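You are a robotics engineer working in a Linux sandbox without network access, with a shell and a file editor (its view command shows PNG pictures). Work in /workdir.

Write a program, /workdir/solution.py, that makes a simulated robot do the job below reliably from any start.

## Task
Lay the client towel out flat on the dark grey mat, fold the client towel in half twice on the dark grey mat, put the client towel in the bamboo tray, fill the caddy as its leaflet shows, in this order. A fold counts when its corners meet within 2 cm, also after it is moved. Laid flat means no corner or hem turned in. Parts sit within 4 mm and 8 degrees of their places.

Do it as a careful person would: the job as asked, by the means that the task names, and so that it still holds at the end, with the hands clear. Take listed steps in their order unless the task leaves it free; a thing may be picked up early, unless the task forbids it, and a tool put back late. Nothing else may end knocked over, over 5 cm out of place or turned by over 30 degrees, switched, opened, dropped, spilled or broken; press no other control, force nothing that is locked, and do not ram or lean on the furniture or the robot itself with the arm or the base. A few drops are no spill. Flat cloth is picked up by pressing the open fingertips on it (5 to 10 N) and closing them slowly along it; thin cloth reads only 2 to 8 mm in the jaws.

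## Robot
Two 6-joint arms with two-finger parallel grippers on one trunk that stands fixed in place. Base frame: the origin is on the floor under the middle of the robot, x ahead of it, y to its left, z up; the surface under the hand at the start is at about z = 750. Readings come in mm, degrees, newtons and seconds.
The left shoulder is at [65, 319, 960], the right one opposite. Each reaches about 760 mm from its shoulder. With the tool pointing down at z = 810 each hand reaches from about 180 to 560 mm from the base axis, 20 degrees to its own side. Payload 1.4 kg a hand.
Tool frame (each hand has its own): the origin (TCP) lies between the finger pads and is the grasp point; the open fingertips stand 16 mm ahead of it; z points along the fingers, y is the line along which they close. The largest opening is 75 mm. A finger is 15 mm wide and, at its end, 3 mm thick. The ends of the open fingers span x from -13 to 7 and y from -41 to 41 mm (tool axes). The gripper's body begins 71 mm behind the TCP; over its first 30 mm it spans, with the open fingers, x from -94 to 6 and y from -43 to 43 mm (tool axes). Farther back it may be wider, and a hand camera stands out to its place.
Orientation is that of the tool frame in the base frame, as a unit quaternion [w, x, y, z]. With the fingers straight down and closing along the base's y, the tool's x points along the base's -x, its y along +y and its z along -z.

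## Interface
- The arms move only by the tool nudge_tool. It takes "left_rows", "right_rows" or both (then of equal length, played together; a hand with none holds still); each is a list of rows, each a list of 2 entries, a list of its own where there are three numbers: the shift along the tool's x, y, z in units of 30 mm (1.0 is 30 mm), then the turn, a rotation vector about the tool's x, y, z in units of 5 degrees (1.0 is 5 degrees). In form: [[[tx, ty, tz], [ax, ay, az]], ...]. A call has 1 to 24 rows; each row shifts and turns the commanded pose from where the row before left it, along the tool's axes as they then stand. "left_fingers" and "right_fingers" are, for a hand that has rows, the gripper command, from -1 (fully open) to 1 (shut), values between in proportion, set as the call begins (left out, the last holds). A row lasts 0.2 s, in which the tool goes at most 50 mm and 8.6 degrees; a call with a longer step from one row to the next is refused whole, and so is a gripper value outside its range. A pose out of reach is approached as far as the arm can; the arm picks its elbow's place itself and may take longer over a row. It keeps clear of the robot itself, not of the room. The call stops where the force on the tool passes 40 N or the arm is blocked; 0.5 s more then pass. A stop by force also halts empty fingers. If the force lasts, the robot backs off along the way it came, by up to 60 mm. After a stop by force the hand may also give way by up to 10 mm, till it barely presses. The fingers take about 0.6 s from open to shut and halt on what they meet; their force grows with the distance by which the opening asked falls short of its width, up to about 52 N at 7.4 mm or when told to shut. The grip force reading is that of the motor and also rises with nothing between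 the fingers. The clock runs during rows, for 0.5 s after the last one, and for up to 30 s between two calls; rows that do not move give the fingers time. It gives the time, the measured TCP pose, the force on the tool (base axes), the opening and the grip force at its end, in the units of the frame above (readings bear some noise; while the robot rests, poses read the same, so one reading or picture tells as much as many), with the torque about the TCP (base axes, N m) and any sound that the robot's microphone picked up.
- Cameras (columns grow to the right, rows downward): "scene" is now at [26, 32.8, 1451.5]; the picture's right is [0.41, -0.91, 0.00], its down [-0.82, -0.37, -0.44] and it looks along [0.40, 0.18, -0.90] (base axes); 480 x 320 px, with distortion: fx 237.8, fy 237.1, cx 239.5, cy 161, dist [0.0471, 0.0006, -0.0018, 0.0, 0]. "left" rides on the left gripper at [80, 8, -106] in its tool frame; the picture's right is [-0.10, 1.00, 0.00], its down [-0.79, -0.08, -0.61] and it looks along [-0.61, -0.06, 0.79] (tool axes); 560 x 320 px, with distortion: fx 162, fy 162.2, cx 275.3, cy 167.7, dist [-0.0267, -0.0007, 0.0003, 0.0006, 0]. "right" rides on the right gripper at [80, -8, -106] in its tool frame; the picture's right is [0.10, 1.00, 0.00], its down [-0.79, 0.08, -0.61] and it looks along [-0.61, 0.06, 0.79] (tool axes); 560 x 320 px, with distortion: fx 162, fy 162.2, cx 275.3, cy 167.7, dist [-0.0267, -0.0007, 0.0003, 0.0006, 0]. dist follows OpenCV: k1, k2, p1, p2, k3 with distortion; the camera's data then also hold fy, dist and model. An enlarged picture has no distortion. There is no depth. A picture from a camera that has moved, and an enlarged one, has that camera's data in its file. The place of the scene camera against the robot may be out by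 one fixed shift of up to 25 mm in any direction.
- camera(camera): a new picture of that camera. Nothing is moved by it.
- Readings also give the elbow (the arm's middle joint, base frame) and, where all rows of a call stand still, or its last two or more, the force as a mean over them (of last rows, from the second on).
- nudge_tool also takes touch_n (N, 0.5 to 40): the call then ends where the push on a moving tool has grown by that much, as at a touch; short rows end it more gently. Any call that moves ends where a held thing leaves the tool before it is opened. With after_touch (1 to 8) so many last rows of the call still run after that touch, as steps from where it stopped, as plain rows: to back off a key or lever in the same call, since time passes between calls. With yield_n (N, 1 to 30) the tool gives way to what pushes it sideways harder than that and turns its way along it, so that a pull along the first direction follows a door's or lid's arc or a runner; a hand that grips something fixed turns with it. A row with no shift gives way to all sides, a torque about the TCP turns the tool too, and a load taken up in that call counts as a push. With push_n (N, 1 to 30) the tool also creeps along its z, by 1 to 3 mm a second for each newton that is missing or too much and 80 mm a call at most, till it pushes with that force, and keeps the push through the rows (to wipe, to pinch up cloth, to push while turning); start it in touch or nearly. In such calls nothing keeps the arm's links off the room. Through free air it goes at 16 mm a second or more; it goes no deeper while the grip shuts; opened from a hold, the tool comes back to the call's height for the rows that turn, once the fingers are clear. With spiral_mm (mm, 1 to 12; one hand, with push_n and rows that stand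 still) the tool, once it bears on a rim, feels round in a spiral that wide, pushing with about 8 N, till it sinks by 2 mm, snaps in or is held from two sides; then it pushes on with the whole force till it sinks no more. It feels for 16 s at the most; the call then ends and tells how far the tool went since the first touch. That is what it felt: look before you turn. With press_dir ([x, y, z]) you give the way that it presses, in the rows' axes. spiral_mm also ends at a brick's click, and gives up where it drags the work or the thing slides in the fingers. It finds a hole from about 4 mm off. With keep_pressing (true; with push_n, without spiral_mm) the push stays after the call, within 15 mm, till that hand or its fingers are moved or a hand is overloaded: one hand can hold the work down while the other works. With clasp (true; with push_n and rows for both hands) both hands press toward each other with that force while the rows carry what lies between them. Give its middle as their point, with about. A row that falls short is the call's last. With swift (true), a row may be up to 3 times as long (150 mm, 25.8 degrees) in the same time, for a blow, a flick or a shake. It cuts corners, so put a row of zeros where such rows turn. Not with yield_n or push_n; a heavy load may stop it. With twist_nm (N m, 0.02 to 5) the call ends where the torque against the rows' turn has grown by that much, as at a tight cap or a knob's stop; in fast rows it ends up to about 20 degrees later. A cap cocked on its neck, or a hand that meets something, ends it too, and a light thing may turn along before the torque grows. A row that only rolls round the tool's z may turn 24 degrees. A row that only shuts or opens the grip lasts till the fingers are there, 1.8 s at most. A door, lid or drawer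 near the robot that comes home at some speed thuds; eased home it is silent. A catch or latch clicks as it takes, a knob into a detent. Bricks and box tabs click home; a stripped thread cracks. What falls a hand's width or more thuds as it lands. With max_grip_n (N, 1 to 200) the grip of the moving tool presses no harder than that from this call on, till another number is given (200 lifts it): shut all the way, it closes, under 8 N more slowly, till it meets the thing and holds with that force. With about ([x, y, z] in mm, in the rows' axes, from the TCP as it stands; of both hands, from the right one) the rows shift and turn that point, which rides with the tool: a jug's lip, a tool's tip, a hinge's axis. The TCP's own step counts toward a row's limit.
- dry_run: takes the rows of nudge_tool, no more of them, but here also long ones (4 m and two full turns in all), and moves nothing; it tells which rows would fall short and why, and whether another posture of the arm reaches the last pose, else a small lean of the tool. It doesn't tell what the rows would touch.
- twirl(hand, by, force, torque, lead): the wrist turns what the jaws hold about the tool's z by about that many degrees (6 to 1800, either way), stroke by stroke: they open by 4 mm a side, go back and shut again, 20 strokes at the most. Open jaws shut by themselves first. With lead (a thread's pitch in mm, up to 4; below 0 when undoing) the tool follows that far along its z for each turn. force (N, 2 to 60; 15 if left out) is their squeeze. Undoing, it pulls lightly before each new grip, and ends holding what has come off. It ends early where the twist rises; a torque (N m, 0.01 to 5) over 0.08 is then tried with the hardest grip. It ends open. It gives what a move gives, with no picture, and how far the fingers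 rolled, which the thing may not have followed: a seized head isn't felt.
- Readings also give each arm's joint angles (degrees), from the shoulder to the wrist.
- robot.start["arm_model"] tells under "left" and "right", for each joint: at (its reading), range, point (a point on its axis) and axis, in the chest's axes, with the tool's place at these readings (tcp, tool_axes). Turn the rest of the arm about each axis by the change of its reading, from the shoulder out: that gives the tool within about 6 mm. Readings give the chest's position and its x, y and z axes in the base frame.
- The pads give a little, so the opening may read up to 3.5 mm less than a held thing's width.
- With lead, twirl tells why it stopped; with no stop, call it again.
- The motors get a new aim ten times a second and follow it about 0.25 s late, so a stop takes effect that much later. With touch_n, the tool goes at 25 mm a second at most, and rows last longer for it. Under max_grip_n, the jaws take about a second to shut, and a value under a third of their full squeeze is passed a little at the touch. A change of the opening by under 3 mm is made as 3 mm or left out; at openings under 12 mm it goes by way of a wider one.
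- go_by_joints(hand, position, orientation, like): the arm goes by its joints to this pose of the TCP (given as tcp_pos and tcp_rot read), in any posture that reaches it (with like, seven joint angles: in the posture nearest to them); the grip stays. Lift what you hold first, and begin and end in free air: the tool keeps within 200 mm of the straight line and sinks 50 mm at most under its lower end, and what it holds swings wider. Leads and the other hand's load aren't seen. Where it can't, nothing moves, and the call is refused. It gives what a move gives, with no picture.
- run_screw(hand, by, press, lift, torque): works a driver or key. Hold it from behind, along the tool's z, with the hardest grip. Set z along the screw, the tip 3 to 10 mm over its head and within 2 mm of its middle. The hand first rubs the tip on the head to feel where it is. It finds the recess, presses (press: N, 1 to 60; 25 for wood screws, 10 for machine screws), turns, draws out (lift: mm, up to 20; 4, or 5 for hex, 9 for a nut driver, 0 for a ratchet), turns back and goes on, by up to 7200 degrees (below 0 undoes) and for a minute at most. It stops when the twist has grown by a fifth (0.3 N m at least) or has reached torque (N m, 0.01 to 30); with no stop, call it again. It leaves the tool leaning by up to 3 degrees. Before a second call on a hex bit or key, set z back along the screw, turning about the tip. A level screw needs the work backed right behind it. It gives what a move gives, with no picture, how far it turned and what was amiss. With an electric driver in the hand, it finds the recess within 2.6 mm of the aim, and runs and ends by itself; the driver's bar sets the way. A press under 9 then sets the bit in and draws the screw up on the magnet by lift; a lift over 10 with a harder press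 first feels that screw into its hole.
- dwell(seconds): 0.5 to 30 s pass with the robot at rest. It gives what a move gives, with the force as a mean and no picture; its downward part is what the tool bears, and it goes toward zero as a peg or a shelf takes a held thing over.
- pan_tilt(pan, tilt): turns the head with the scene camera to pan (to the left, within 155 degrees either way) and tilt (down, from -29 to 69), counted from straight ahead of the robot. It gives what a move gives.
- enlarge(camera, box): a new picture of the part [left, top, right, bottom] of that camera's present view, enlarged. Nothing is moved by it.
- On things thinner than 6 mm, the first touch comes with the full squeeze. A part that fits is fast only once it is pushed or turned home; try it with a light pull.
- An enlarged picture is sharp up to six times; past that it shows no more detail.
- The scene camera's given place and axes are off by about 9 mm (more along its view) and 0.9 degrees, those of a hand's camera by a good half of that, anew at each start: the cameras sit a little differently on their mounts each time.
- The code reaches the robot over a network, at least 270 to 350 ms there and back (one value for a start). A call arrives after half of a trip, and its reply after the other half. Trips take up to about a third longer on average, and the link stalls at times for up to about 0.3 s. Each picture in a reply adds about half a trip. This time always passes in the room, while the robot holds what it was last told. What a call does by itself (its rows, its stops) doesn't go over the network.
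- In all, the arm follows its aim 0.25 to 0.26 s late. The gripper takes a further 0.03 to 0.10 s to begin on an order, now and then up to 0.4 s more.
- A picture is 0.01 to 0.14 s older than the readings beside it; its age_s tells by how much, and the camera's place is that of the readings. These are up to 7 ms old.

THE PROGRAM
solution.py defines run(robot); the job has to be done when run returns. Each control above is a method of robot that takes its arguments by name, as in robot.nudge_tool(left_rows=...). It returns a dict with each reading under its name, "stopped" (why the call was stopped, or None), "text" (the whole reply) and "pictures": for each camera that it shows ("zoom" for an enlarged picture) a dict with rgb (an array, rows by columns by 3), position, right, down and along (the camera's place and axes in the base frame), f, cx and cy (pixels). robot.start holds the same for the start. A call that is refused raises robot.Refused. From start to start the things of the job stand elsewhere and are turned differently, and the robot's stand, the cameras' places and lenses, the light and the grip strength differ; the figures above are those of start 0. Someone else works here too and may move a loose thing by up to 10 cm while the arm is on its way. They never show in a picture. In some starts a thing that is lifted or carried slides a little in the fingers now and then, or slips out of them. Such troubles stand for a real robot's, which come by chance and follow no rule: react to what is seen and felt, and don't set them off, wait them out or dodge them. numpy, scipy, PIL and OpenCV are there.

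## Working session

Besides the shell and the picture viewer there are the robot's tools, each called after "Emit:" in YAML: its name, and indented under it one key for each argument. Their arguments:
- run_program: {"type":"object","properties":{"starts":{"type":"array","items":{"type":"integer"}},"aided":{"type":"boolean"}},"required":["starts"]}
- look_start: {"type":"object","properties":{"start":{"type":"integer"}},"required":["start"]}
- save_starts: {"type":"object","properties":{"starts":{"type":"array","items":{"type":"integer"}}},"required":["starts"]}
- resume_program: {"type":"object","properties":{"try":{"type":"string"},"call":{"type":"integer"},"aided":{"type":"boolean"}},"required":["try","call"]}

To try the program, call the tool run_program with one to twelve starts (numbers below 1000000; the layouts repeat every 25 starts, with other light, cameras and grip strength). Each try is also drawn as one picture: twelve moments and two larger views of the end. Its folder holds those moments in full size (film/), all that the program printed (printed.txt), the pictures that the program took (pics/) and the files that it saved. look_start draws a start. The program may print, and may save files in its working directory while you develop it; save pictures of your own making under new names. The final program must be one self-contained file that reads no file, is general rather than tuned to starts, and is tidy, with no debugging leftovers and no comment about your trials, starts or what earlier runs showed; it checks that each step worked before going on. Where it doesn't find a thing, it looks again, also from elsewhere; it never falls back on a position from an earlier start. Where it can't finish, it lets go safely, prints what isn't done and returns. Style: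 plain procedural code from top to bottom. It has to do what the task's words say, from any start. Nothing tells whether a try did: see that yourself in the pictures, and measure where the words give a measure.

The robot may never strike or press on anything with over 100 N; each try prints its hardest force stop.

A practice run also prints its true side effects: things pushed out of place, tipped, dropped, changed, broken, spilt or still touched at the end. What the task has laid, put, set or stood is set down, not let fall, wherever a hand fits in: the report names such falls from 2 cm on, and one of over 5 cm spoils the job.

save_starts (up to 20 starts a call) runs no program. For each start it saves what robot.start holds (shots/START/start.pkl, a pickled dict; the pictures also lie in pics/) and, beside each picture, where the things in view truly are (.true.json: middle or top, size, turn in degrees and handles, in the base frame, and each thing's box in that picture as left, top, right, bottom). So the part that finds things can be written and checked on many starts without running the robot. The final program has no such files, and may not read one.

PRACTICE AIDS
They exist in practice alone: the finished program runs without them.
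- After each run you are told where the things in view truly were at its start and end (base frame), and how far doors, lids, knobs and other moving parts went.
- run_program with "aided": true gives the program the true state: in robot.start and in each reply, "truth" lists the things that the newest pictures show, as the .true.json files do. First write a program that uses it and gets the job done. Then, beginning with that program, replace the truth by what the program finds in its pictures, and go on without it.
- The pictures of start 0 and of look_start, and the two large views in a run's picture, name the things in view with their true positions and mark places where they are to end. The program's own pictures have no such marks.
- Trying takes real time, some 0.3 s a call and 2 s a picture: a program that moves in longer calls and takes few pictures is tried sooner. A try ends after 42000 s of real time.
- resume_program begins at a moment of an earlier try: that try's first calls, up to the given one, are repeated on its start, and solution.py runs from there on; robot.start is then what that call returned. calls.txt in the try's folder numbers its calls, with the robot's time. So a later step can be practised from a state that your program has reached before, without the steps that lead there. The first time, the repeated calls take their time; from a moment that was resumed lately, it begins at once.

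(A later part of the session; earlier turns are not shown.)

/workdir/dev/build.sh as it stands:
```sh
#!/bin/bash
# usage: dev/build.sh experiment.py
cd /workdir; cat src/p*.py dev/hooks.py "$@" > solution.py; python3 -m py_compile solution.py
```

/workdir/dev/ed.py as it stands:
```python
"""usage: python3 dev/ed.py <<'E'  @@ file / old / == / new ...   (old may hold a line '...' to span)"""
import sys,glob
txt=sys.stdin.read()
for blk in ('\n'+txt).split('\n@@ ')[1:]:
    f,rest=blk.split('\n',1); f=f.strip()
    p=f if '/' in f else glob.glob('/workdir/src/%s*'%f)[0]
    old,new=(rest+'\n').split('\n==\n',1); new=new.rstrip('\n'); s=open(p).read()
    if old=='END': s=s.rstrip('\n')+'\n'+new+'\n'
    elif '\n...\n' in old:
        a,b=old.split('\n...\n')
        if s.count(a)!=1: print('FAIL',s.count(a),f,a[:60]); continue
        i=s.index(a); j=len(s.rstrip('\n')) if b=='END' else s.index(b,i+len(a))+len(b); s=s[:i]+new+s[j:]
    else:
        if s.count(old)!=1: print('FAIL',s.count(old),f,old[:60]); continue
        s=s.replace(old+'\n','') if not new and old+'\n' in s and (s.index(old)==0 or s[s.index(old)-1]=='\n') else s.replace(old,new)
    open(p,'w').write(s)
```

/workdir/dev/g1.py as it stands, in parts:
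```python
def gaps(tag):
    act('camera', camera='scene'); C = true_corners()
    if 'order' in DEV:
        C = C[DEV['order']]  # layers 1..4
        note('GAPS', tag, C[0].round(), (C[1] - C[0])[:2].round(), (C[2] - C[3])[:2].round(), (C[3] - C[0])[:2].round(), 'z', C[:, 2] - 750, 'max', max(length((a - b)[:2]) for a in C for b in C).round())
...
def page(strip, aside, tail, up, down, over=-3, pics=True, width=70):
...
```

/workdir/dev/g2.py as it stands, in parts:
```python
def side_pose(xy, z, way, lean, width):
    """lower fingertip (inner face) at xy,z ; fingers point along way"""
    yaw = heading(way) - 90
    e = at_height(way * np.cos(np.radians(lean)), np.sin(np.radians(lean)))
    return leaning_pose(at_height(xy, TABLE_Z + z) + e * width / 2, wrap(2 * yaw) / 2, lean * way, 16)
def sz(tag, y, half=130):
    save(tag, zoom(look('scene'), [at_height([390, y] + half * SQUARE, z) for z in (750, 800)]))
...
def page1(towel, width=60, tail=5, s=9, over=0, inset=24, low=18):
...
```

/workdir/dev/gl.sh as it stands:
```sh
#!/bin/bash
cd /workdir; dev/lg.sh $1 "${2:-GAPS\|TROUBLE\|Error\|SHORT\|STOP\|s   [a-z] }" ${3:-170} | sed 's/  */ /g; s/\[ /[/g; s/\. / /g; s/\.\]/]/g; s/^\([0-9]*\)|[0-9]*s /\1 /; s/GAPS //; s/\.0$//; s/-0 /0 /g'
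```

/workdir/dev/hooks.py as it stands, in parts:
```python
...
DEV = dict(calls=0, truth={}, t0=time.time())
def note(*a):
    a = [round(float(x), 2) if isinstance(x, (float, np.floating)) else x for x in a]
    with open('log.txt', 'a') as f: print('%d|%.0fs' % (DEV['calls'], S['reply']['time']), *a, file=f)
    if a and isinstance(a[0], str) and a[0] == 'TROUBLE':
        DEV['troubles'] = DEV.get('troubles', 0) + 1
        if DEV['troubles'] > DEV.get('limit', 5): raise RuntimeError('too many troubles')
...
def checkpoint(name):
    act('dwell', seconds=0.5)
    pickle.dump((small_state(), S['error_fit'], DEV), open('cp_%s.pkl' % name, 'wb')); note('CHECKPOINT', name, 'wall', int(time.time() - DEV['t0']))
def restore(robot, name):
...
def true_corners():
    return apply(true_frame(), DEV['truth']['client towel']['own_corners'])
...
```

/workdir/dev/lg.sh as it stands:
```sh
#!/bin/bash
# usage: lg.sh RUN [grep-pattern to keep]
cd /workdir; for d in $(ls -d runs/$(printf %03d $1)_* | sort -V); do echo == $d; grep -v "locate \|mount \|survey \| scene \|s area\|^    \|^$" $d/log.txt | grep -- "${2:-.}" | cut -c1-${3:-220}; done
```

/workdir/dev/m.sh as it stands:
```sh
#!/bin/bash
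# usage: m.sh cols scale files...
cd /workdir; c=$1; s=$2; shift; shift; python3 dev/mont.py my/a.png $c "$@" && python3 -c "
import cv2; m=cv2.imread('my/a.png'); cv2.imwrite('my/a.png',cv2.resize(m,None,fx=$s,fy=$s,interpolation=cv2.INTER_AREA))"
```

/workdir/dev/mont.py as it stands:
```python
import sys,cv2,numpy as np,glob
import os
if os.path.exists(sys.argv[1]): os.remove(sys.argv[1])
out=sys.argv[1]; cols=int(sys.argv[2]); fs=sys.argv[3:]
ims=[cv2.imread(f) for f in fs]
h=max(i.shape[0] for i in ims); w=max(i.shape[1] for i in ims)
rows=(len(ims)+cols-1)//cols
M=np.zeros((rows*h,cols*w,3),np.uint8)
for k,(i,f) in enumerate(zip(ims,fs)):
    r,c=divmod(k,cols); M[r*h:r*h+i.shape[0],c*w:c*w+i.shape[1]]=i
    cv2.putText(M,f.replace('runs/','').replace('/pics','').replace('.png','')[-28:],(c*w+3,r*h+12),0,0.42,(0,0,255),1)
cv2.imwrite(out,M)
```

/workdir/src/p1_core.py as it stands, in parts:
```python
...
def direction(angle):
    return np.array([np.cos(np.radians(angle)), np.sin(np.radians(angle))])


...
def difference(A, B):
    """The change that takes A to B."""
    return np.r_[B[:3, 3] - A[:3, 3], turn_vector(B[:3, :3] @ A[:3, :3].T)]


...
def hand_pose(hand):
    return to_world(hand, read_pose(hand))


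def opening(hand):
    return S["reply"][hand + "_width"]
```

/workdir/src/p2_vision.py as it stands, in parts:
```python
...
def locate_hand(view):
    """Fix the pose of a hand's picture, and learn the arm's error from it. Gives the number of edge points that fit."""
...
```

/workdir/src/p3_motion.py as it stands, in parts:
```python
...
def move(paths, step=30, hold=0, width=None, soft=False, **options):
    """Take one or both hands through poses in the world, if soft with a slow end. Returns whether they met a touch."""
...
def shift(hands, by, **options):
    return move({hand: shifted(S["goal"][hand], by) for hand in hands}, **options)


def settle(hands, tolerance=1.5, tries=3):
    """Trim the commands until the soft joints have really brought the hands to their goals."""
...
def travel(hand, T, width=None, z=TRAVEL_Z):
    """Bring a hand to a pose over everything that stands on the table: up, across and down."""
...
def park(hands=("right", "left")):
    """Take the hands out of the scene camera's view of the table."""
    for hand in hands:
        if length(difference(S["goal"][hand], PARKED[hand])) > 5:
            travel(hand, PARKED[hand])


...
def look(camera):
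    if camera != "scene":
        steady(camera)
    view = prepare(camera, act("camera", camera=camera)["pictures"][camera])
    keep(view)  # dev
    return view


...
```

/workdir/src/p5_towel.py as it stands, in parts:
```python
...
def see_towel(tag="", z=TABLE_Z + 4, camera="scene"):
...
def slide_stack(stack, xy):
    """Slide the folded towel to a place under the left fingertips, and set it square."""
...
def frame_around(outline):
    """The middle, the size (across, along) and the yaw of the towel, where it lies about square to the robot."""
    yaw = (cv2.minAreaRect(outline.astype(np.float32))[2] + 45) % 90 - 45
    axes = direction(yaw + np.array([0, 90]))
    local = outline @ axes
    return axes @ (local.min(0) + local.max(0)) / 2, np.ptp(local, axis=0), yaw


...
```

```bash
cd /workdir; dev/gl.sh 45 'GAPS\|TROUBLE\|Error\|SHORT\|STOP\|ENDS\|rel\|pinch \|TOWEL mid'; cd runs/045_start0; ../../dev/m.sh 3 0.9 $PWD/s_*_{midright,laidright,laidleft,opright,opleft,fold1,ppleft,fold2}.png
```

```text
== runs/045_start0
264 pinch right [496.5 60.3 764.5] [88 0.9 25 ] [0.9 1.9 7.2] [0 1.5 4.3] shut [0.7 5.7 3.3] w 3.9
272 pinch left [508.7 415.2 766 ] [-92 0 0] [-0.7 -0.7 7.2] [-0.7 -0.5 4.9] shut [1.5 2.5 5.4] w 4.3
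272 rel {'right': array([34.6, 30 ]), 'left': array([33.4, -21.1])}
273 f1pinched [273 445 754] [260 -4] [255 -1] [-12 -397] z [4 3 3 3] max 478
276 TOWEL midright [[261, 48, 753], [273, 445, 754], [435, 445, 790], [418, 57, 794]] open 0.62 top 828.0 sides [397 162 388 157]
278 TOWEL midleft [[261, 48, 753], [273, 445, 754], [435, 445, 790], [418, 57, 794]] open 0.62 top 828.0 sides [397 162 388 157]
278 ENDS {'right': array([258.5, 51.9]), 'left': array([272 , 443.5])}
285 f1laid [271 445 753] [88 12] [85 17] [-10 -395] z [3 9 14 3] max 419
299 fold1 [263 435 754] [87 10] [84 -3] [-42 -378] z [4 13 17 3] max 409
309 pinch left [287.1 87.8 766 ] [-7.8 0 0 ] [0.2 -0.5 8.6] [-0.2 -0.4 7.2] shut [-2.2 7.5 7.5] w 10.9
310 f2pinched [267 426 754] [87 2] [89 56] [-50 -391] z [4 14 20 3] max 416
314 TOWEL mid [[269, 40, 753], [266, 422, 754], [351, 419, 763], [324, 184, 881]] open 0.43 top 900.0 sides [382 85 237 154]
314 ENDS [281 43.3] [334 430.7] -8.48 10.1
329 fold2 [266 422 754] [84 -3] [185 131] [-95 -146] z [4 14 22 4] max 229
339 slid [348 312 754] [84 3] [175 137] [-85 -146] z [4 14 22 3] max 225
```

View /workdir/my/a.png

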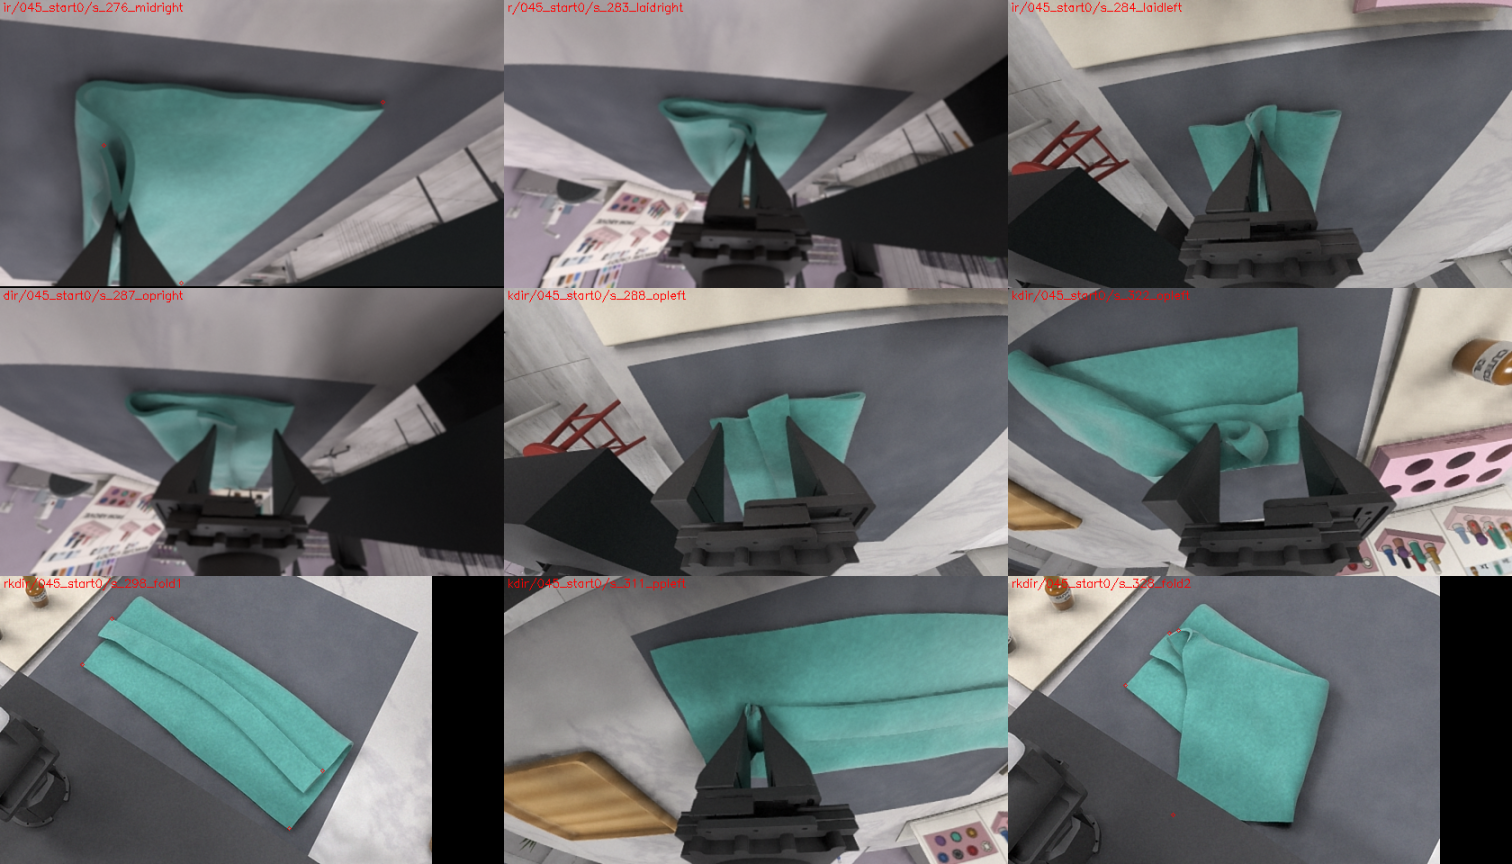

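```bash
cd /workdir && cat >> dev/g2.py <<'E'
def clamp(h, t, lean=55, w=55, depth=14, advance=1.0, aside=0):
    middle, size, yaw = frame_around(t['outline']); way = direction(yaw + 90); nose = middle - way * size[1] / 2 + aside * direction(yaw)
    travel(h, side_pose(nose - 25 * way, 60, way, lean, w), width=w); locate_hand(look(h))
    move({h: side_pose(nose - 15 * way, 14, way, lean, w)}, soft=True); settle([h], 2)
    move({h: side_pose(nose - 15 * way, -12, way, lean, w)}, step=4, touch_n=6)
    z = 2 + difference(side_pose(nose - 15 * way, 2, way, lean, w), hand_pose(h))[2]
    move({h: [side_pose(nose + d * way, z, way, lean, w) for d in (-15, depth)]}, step=5, hold=1)
    for ww in np.linspace(w, 8, 5)[1:]:
        p = nose + (depth + advance * max(45 - ww, 0) * np.cos(np.radians(lean))) * way
        move({h: side_pose(p, z + 1, way, lean, ww)}, width=ww)
    shift([h], 0, hold=3, width=0, max_grip_n=200); note('w', opening(h))
    return p, way
def tidy(t, advance, lean2, up, drag, regrip=0, aside=0):
    h = 'right'; note('TIDY', advance, lean2, up, drag, regrip, aside); p, way = clamp(h, t, advance=advance, aside=aside)
    if regrip:
        move({h: side_pose(p - 10 * way, 45, way, regrip, 8)}, step=8); shift([h], 0, hold=2, width=26); shift([h], 0, hold=3, width=0); note('w', opening(h))
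    move({h: [side_pose(p - d * way, up, way, lean2, 8) for d in (15, drag - 15)]}, step=10); sz('up', p[1] - drag + 80)
    move({h: side_pose(p - drag * way, 5, way, 45, 8)}, step=8, soft=True)
    move({h: side_pose(p - drag * way, 5, way, 45, 50)}, width=50, hold=1); move({h: [side_pose(p - (drag + 30) * way, z, way, 40, 50) for z in (8, 60)]}, step=8)
    park(); t = see_towel('tidied', 765); gaps('tidied'); return t
def back(t, y=320):
    slide_stack(t, (385, y)); park(); t = see_towel('slid', 765); return t
E
cat > dev/r.py <<'E'
def run(robot):
    restore(robot, 'strip0'); DEV['order'] = DEV['order'][::-1]
    try:
        t = see_towel('state', 757); gaps('strip')
        t = page(t, 66, 1, ((32, 40), (70, 110), (150, 140)), ((221, 140), (140, 110), (97, 62), (80, 28)), width=48)
        checkpoint('stack3')
        t = tidy(t, 1, 55, 60, 100)
        t = tidy(t, 1, 20, 70, 100)
        t = tidy(back(t), 0, 20, 70, 100, 85)
        t = tidy(t, 0, 55, 60, 100)
    except Exception:
        note(traceback.format_exc()[-600:])
E
dev/build.sh dev/g1.py dev/g2.py dev/r.py
```

```text
(no output)
```

Emit:
resume_program:
  try: "039_start6"
  call: 265
  aided: true

```text
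start 6: the program ran to its end; ended at 852 s after 145 calls; force stops 0; side effects: towel tray was pushed out of place; picture: runs/046_start6/film.png
truly, at the start (base frame, mm): client towel middle [346.0, 183.0, 778.0], its own corners [[265.0, 123.0, 753.0], [366.0, 211.0, 753.0], [467.0, 256.0, 753.0], [254.0, 138.0, 772.0]], 18% lying open; dark grey mat top [380.0, 250.0, 750.0], turned -90.0 degrees; bamboo tray top [316.0, -20.0, 754.0], turned -91.0 degrees; manicure caddy middle [458.0, 583.0, 770.0], turned -90.0 degrees; base coat bottle middle [248.0, 661.0, 797.0], turned -70.0 degrees; cherry polish bottle middle [301.0, 739.0, 764.0], turned -179.0 degrees; top coat bottle middle [304.0, 535.0, 797.0], turned 19.0 degrees; nail prep bottle middle [361.0, 665.0, 797.0], turned 158.0 degrees; small oil bottle middle [202.0, 504.0, 797.0], turned 48.0 degrees; hand cream tube middle [370.0, 526.0, 800.0], turned 1.0 degrees; nail dusting brush middle [348.0, 582.0, 796.0], turned -90.0 degrees; bamboo tray middle [316.0, -20.0, 760.0], turned -91.0 degrees; caddy board middle [358.0, 582.0, 754.0], turned -90.0 degrees
truly, at the end (base frame, mm): client towel middle [361.0, 98.0, 762.0], its own corners [[294.0, 192.0, 768.0], [288.0, 201.0, 763.0], [296.0, 200.0, 753.0], [294.0, 166.0, 771.0]], 28% lying open; dark grey mat top [380.0, 250.0, 750.0], turned -90.0 degrees; bamboo tray top [376.0, -227.0, 754.0], turned -2.0 degrees; manicure caddy middle [458.0, 583.0, 770.0], turned -90.0 degrees; base coat bottle middle [248.0, 661.0, 797.0], turned -70.0 degrees; cherry polish bottle middle [301.0, 739.0, 764.0], turned -179.0 degrees; top coat bottle middle [304.0, 535.0, 797.0], turned 19.0 degrees; nail prep bottle middle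 [361.0, 665.0, 797.0], turned 158.0 degrees; small oil bottle middle [202.0, 504.0, 797.0], turned 48.0 degrees; hand cream tube middle [370.0, 526.0, 800.0], turned 1.0 degrees; nail dusting brush middle [348.0, 582.0, 796.0], turned -90.0 degrees; bamboo tray middle [376.0, -227.0, 760.0], turned -2.0 degrees; caddy board middle [358.0, 582.0, 754.0], turned -90.0 degrees
```

```bash
cd /workdir; dev/gl.sh 46 'GAPS\|TROUBLE\|Error\|SHORT\|STOP\|ENDS\|TIDY\|s w '; cd runs/046_start6; ../../dev/m.sh 4 0.75 $PWD/s_*_{ppleft,d140left,d80left,opleft,fold2,up}.png $(ls $PWD/s_*_tidied.png | head -3)
```

```text
== runs/046_start6
268 strip [327 429 753] [-8 1] [-15 3] [8 -391] z [3 14 7 3] max 392
277 f2pinched [327 424 753] [-9 1] [-11 -1] [16 -374] z [3 13 44 29] max 376
281 ENDS [383.7 34.7] [382.6 434.1] -1.39 10.4
284 d221 [327 424 753] [-9 1] [-13 16] [11 -199] z [3 14 162 149] max 201
287 d140 [327 424 753] [-9 1] [-15 24] [14 -122] z [3 14 134 121] max 125
290 d97 [327 424 753] [-9 1] [-12 20] [15 -68] z [3 14 86 78] max 73
293 d80 [327 424 753] [-9 1] [-19 22] [24 -48] z [3 14 54 54] max 59
305 fold2 [328 426 753] [-8 1] [0 24] [-4 -29] z [3 12 18 21] max 30
306 TIDY 1 55 60 100 0 0
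318 w 8.4
330 tidied [320 337 753] [-8 1] [-1 25] [-3 -30] z [3 12 18 21] max 31
330 TIDY 1 20 70 100 0 0
340 w 8
352 tidied [316 238 753] [-8 0] [-1 24] [-2 -29] z [3 12 18 21] max 30
362 TIDY 0 20 70 100 85 0
373 w 7.4
376 w 6.1
388 tidied [317 302 753] [-9 1] [0 26] [-2 -33] z [3 13 18 21] max 35
388 TIDY 0 55 60 100 0 0
398 w 8.7
410 tidied [324 203 753] [-8 1] [0 26] [-2 -34] z [3 13 18 21] max 36
```

View /workdir/my/a.png

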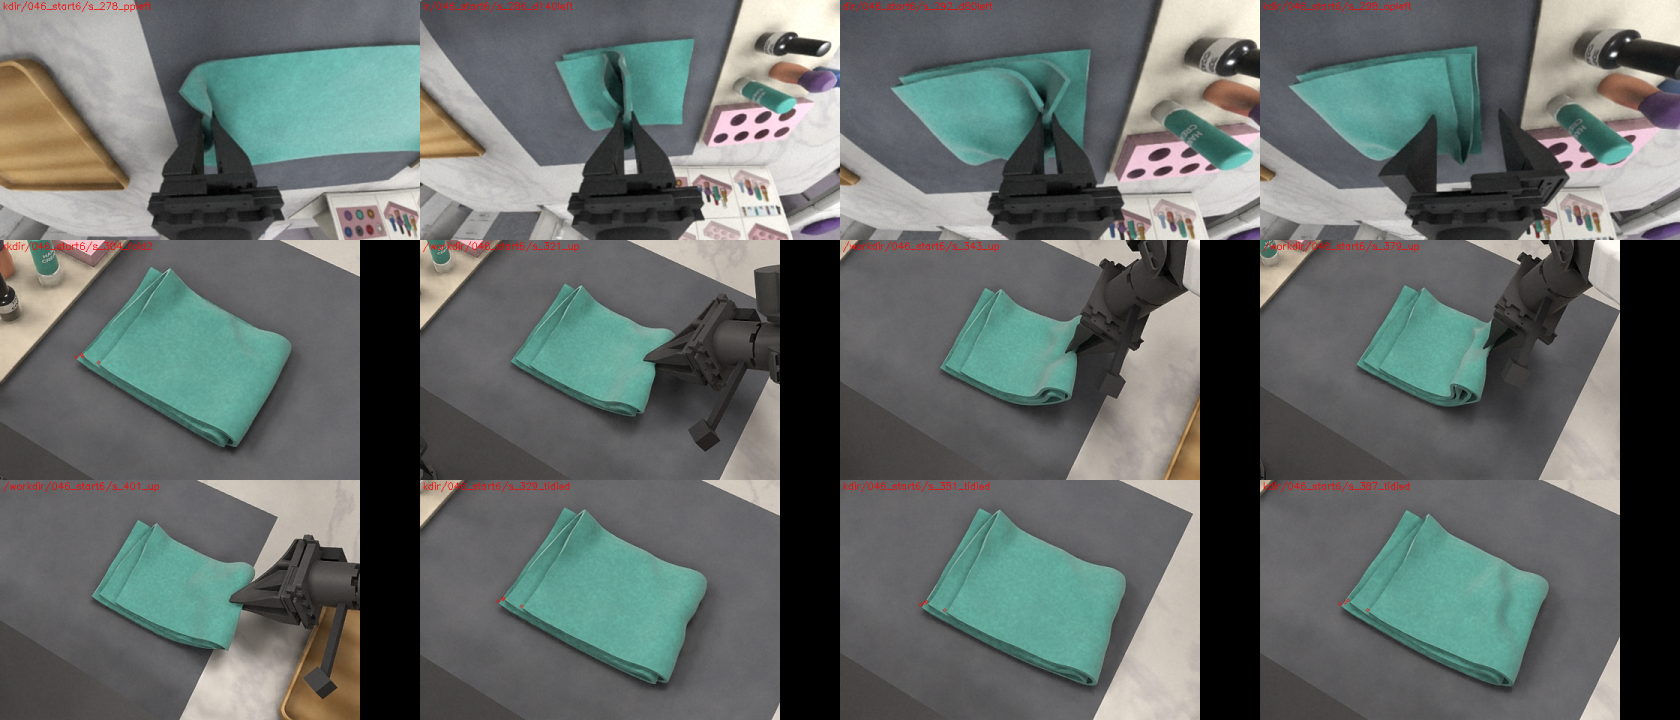

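```bash
cd /workdir && grep "TOWEL\|GAPS" runs/032_start14/log.txt | tail -14 | cut -c1-130; cd runs/032_start14; ../../dev/m.sh 4 0.75 $PWD/s_*_hang.png $(ls $PWD/s_*_m2left.png | head -2) $(ls $PWD/s_*_l2left.png | head -2) $PWD/s_*_fold2.png $PWD/../031_start14/s_*_fold2.png $PWD/../029_start14/s_*_fold2.png
```

```text
167|353s TOWEL fold1 [[441, 70, 758], [441, 455, 757], [433, 464, 753], [435, 74, 753]] open 0.52 top 768.0 sides [385.  12. 390. 
168|353s GAPS fold1 [(0, 3, [-6.0, 4.0]), (1, 2, [-8.0, 9.0])]
176|374s TOWEL pinched [[440, 94, 758], [437, 434, 758], [431, 445, 753], [435, 99, 753]] open 0.44 top 788.0 sides [340.  13. 346
179|382s TOWEL mid [[457, 372, 789], [439, 394, 784], [426, 393, 756], [438, 389, 781]] open 0.08 top 979.0 sides [28. 13. 13. 25.
181|382s TOWEL hang [[458, 366, 789], [440, 389, 784], [427, 388, 756], [439, 383, 780]] open 0.09 top 979.0 sides [29. 13. 13. 25
185|392s GAPS laid [(0, 1, [-22.0, 36.0]), (0, 2, [-33.0, 56.0]), (0, 3, [-20.0, 23.0]), (1, 2, [-11.0, 21.0]), (1, 3, [1.0, -13.0
188|401s TOWEL mid [[457, 362, 787], [438, 384, 782], [418, 385, 753], [435, 379, 778]] open 0.08 top 978.0 sides [28. 20. 18. 27.
192|410s GAPS laid [(0, 1, [-19.0, 31.0]), (0, 2, [-37.0, 54.0]), (0, 3, [-19.0, 19.0]), (1, 2, [-18.0, 24.0]), (1, 3, [-1.0, -12.
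195|419s TOWEL mid [[456, 367, 788], [438, 386, 784], [416, 367, 753], [433, 383, 780]] open 0.08 top 980.0 sides [25. 30. 24. 27.
198|425s GAPS laid [(0, 1, [-18.0, 32.0]), (0, 2, [-41.0, 56.0]), (0, 3, [-22.0, 23.0]), (1, 2, [-23.0, 25.0]), (1, 3, [-5.0, -9.0
201|434s TOWEL mid [[452, 370, 786], [436, 387, 783], [413, 366, 753], [429, 385, 778]] open 0.07 top 978.0 sides [23. 32. 25. 27.
206|448s GAPS laid [(0, 1, [-14.0, 27.0]), (0, 2, [-44.0, 53.0]), (0, 3, [-20.0, 20.0]), (1, 2, [-29.0, 26.0]), (1, 3, [-6.0, -7.0
213|461s TOWEL fold2 [[456, 229, 753], [442, 257, 759], [412, 284, 753], [436, 250, 757]] open 0.29 top 786.0 sides [31. 40. 41. 2
214|461s GAPS fold2 [(0, 1, [-14.0, 28.0]), (0, 2, [-44.0, 54.0]), (0, 3, [-20.0, 21.0]), (1, 2, [-29.0, 26.0]), (1, 3, [-6.0, -7.
```

View /workdir/my/a.png

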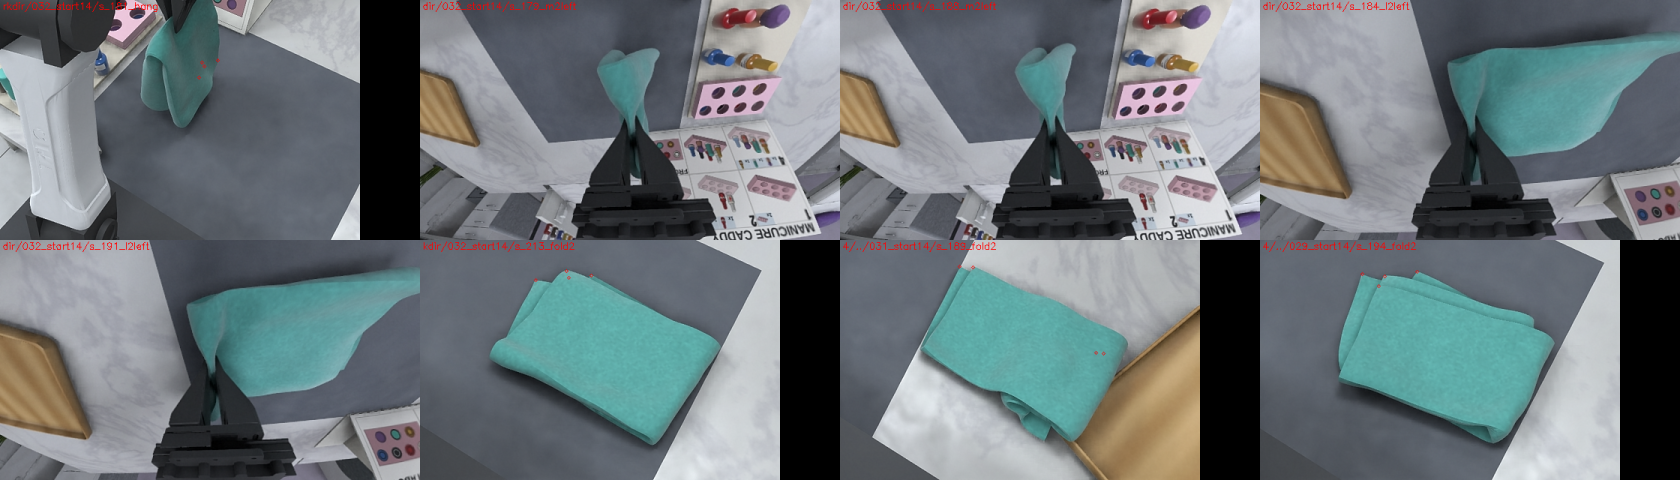

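```bash
cd /workdir && python3 dev/ed.py <<'E'
@@ dev/g2.py
((15, 30), (55, 62), (90, 68))
==
((15, 35), (55, 75), (100, 88))
@@ dev/g2.py
((40, 58), (12, 35), (0, low))
==
((50, 75), (14, 45), (0, low))
E
cat > dev/r.py <<'E'
def run(robot):
    restore(robot, 'flat1')
    try:
        t = see_towel('state'); C = true_corners()[:, :2]
        nr, fr, fl, nl = np.argmax(C @ direction(np.array([-135, -45, 45, 135])), 0); DEV['order'] = [nl, fl, fr, nr]
        t = page1(t, 42, 2, 11, -2, 22, 26); checkpoint('strip4')
        t = page(t, 66, 1, ((32, 40), (70, 110), (150, 140)), ((221, 140), (140, 110), (97, 62), (80, 28)), over=12, width=48, pics=False)
    except Exception:
        note(traceback.format_exc()[-600:])
E
dev/build.sh dev/g1.py dev/g2.py dev/r.py
```

```text
(no output)
```

Emit:
resume_program:
  try: "042_start0"
  call: 251
  aided: true

```text
start 0: the program ran to its end; ended at 731 s after 76 calls; force stops 0; side effects: towel tray was pushed out of place; picture: runs/047_start0/film.png
truly, at the start (base frame, mm): client towel middle [377.0, 177.0, 774.0], its own corners [[275.0, 150.0, 753.0], [400.0, 201.0, 753.0], [509.0, 234.0, 753.0], [272.0, 138.0, 753.0]], 22% lying open; dark grey mat top [380.0, 250.0, 750.0], turned -90.0 degrees; bamboo tray top [395.0, -98.0, 754.0], turned -110.0 degrees; manicure caddy middle [445.0, 593.0, 770.0], turned -92.0 degrees; base coat bottle middle [262.0, 658.0, 797.0], turned 111.0 degrees; cherry polish bottle middle [396.0, 388.0, 789.0], turned 161.0 degrees; top coat bottle middle [210.0, 575.0, 797.0], turned -2.0 degrees; nail prep bottle middle [337.0, 662.0, 797.0], turned -92.0 degrees; small oil bottle middle [247.0, 441.0, 764.0], turned 179.0 degrees; hand cream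 tube middle [203.0, 621.0, 800.0], turned 87.0 degrees; nail dusting brush middle [205.0, 758.0, 765.0], turned -3.0 degrees; bamboo tray middle [395.0, -98.0, 760.0], turned -110.0 degrees; caddy board middle [345.0, 596.0, 754.0], turned -92.0 degrees
truly, at the end (base frame, mm): client towel middle [311.0, 337.0, 763.0], its own corners [[251.0, 435.0, 771.0], [243.0, 422.0, 753.0], [241.0, 431.0, 758.0], [249.0, 443.0, 762.0]], 26% lying open; dark grey mat top [380.0, 250.0, 750.0], turned -90.0 degrees; bamboo tray top [375.0, -243.0, 754.0], turned -2.0 degrees; manicure caddy middle [445.0, 593.0, 770.0], turned -92.0 degrees; base coat bottle middle [262.0, 658.0, 797.0], turned 111.0 degrees; cherry polish bottle middle [301.0, 751.0, 789.0], turned -158.0 degrees; top coat bottle middle [210.0, 575.0, 797.0], turned -2.0 degrees; nail prep bottle middle [337.0, 662.0, 797.0], turned -92.0 degrees; small oil bottle middle [300.0, 560.0, 797.0], turned 2.0 degrees; hand cream tube middle [203.0, 621.0, 800.0], turned 87.0 degrees; nail dusting brush middle [205.0, 758.0, 765.0], turned -3.0 degrees; bamboo tray middle [375.0, -243.0, 760.0], turned -2.0 degrees; caddy board middle [345.0, 596.0, 754.0], turned -92.0 degrees
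```

```bash
cd /workdir; dev/gl.sh 47 'GAPS\|TROUBLE\|Error\|SHORT\|STOP\|ENDS\|rel\|pinch '; cd runs/047_start0; ../../dev/m.sh 4 0.75 $PWD/s_*_{midright,laidright,laidleft,opright,opleft,fold1,fold2}.png
```

```text
== runs/047_start0
263 pinch right [508.4 57.9 764.5] [88 0.9 25 ] [0.7 0.8 6.4] [0.4 0.9 3.6] shut [3 3.8 4.4] w 5.1
271 pinch left [520.8 416.8 766 ] [-92 0 0] [-0.1 -0.8 6.8] [-0.2 -0.8 4.5] shut [3.9 1.6 5.1] w 3.9
271 rel {'right': array([20 , 26.2]), 'left': array([18.9, -20 ])}
272 f1pinched [270 444 754] [260 -6] [265 1] [-13 -397] z [4 2 3 3] max 477
277 ENDS {'right': array([254.5, 50.9]), 'left': array([269.6, 441.7])}
284 f1laid [262 442 754] [53 12] [49 17] [-5 -397] z [4 22 17 3] max 413
288 SHORT ["right hand out of reach, approached as far as the arm can: row 5 (row 5: the arm would meet the robot's body; short by 7.0 mm and 0.0 degrees)"]
298 fold1 [262 442 754] [-1 8] [-2 19] [-5 -396] z [4 10 21 3] max 404
307 pinch left [316.8 69.5 766 ] [1.4 0 0 ] [0.3 0.7 7.5] [0 0.8 5.7] shut [-1.6 2.9 5.9] w 6.6
308 f2pinched [262 431 754] [-2 8] [-9 22] [8 -391] z [4 10 37 3] max 399
312 ENDS [317.4 44.5] [328.7 444.4] -3.02 6.2
327 fold2 [262 431 753] [-2 9] [-2 8] [8 13] z [3 8 12 21] max 22
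```

View /workdir/my/a.png

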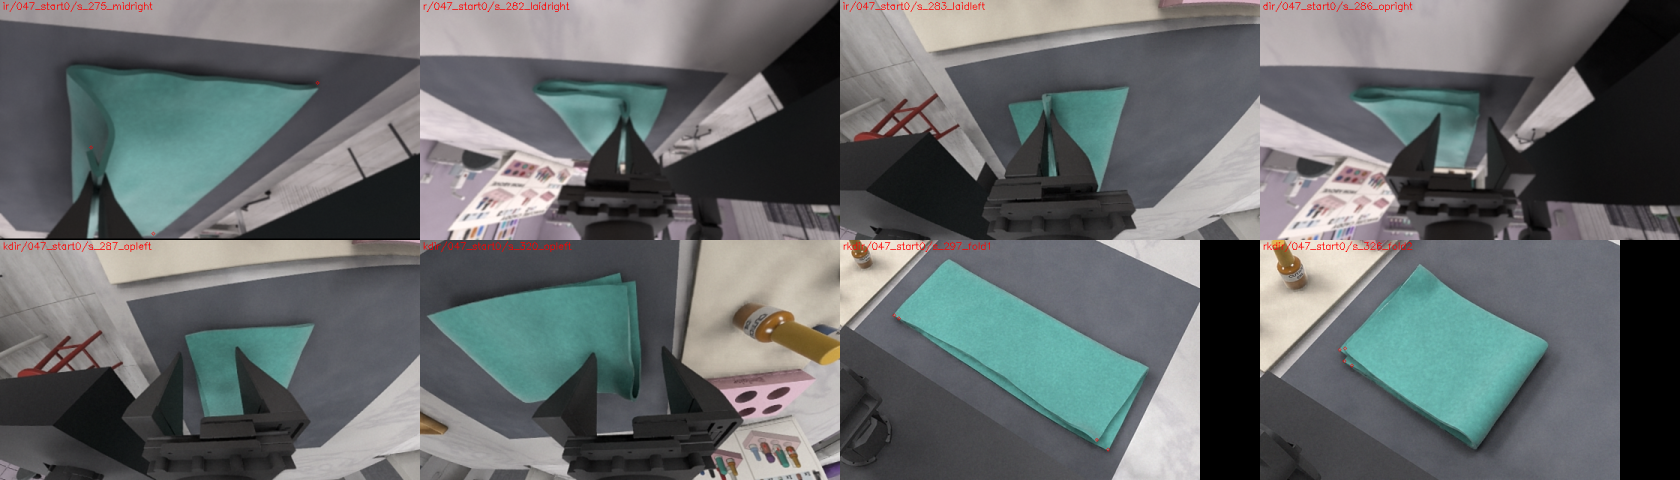

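```bash
cd /workdir && python3 -c "
import cv2,glob,numpy as np
g=lambda t:cv2.imread(glob.glob('runs/047_start0/s_*_%s.png'%t)[0])
R=lambda m:cv2.resize(m,(480,320),interpolation=cv2.INTER_CUBIC)
cv2.imwrite('my/a.png',np.hstack([R(g('laidright')[80:220,140:350]),R(g('opright')[90:220,115:310]),R(g('fold1')[180:300,250:430])]))"
```

```text
(no output)
```

View /workdir/my/a.png

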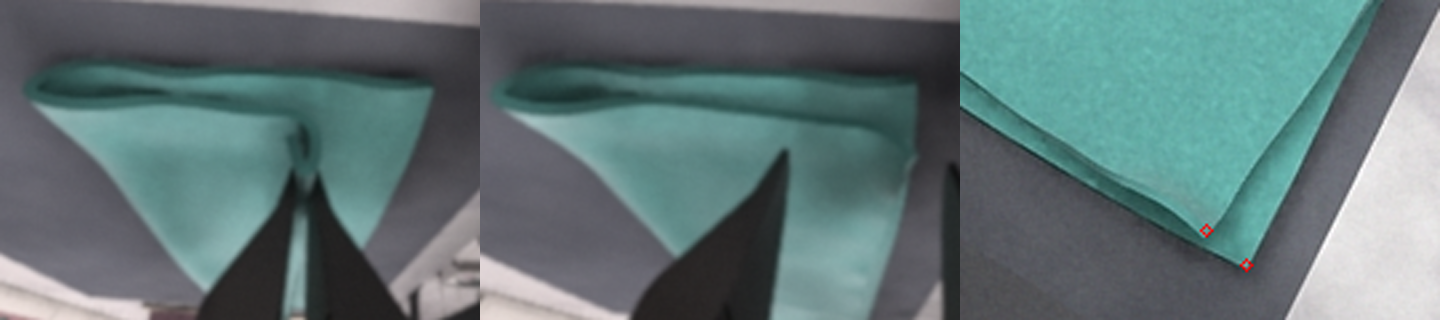

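```bash
cd /workdir && for s in 0 1 6; do grep -A7 "FRAME k3" runs/039_start$s/log.txt | grep "pinch\|TOWEL" | head -2 | cut -c1-150; done; grep -n "stand\"\]" src/*.py | cut -c1-120; sed -n '/^def find_parts/,/^$/p' src/p6_sight.py; dev/gl.sh 39 'TROUBLE' 130 | grep -v "^==" | cut -d' ' -f2- | sort | uniq -c
```

```text
322|706s pinch right [ 377.2 -289.5  766. ] [1.9 0.  0. ] [ 0.8  0.3 22.1] [ 0.5 -0.  19.4] shut [-0.6  2.2 20.4] w 8.2
332|730s TOWEL state [[284, -20, 753], [324, -17, 794], [286, -2, 792], [388, 28, 753]] open 0.19 top 825.0 sides [ 40.  41. 106. 115.]
331|769s pinch right [ 329.8 -272.3  766. ] [5.9 0.  0. ] [-1.5 -1.  23.9] [-1.6 -1.  21.3] shut [-2.2 -1.3 21.4] w 14.8
341|792s TOWEL state [[289, 31, 774], [292, 14, 796], [312, 11, 777], [305, 31, 778]] open 0.17 top 815.0 sides [17. 20. 21. 16.]
src/p4_grip.py:17:    solids = [("stand", pose([S["stand"], 0, 800]), [168, 420, 93]),
src/p5_towel.py:221:    first, left = plan_pinch("left", inside(tip), tip["inward"], (S["stand"] + 270, y + 455), -85 - 
src/p5_towel.py:232:    first, right = plan_pinch("right", inside(tip), tip["inward"], (S["stand"] + 300, y + 10), 95 - 
src/p5_towel.py:284:            if away or towel["share"] < 0.8 or min(right["at"][0], left["at"][0]) < S["stand"] + 202
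src/p9_main.py:22:    S["stand"] = np.mean([expected_error(hand, tool_pose([280, 200 * side, 800], 0))[0][0] for hand, s
def find_parts():
    """Find the caddy and all its parts with the scene camera; doubtful matches get a closer look."""
    park()
    view, y = look("scene"), S["mat"][1]
    find_again(view, "caddy")
    S["board"] = search_flat(view, "board", range(-60, 61, 2), 3, 6)[0]
    close = zoom(view, [box_around("caddy", 10) + z * UP for z in (0, 70)])
    S["parts"] = {name: hole_pose(name) for name in PARTS if sits_in_hole(close, name)}
    S["placed"] = set(S["parts"])
    if len(S["placed"]) == len(PARTS):
        return
    areas = [grid((x, y + left), (x + 225, y + left + 250), 3) for x in (170, 385) for left in (-130, 110, 350)]
    tiles = [zoom(view, [at_height(places, z) for z in (TABLE_Z - 30, TABLE_Z + 110)]) for places in areas]
    for name in [name for name in reversed(PARTS) if name not in S["placed"]]:
        matches = [(score, T) for tile, places in zip(tiles, areas) for score, T in search_part(tile, name, places)
                   if clearance(part_points(name, T), obstacles(["towel", "board"])) > -5]
        matches.sort(key=lambda match: -match[0])
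        matches = [match for match in matches[:6] if match[0] > (0.7 if name == "base coat" else 0.85) * matches[0][0]]
        note("   rough", name, [(round(s, 2), T[:2, 3].round()) for s, T in matches])  # dev
        if any(length(T[:3, 3] - matches[0][1][:3, 3]) > 5 for _, T in matches):
            matches = [fit_part(zoom(view, part_points(name, T)), name, T) for _, T in matches]
            note("   close", [round(s, 2) for s, T in matches])  # dev
        score, T = best_of(matches)
        if score > 0.33:
            S["parts"][name] = T
            tp("found", name, T, score)  # dev

      1 TROUBLE a move was stopped: stopped in row 10 (left hand): the force on the tool passed its limit at 100 N (the readings a
      1 TROUBLE a move was stopped: stopped in row 2 (right hand): the force on the tool passed its limit at 44 N (the readings a
      1 TROUBLE a move was stopped: stopped in row 4 (left hand): the held thing left the tool; the commanded pose is now the me
      2 TROUBLE the left hand has no hold on the towel
      1 TROUBLE the right hand has no hold on the towel
      3 TROUBLE the towel does not lie flat
```

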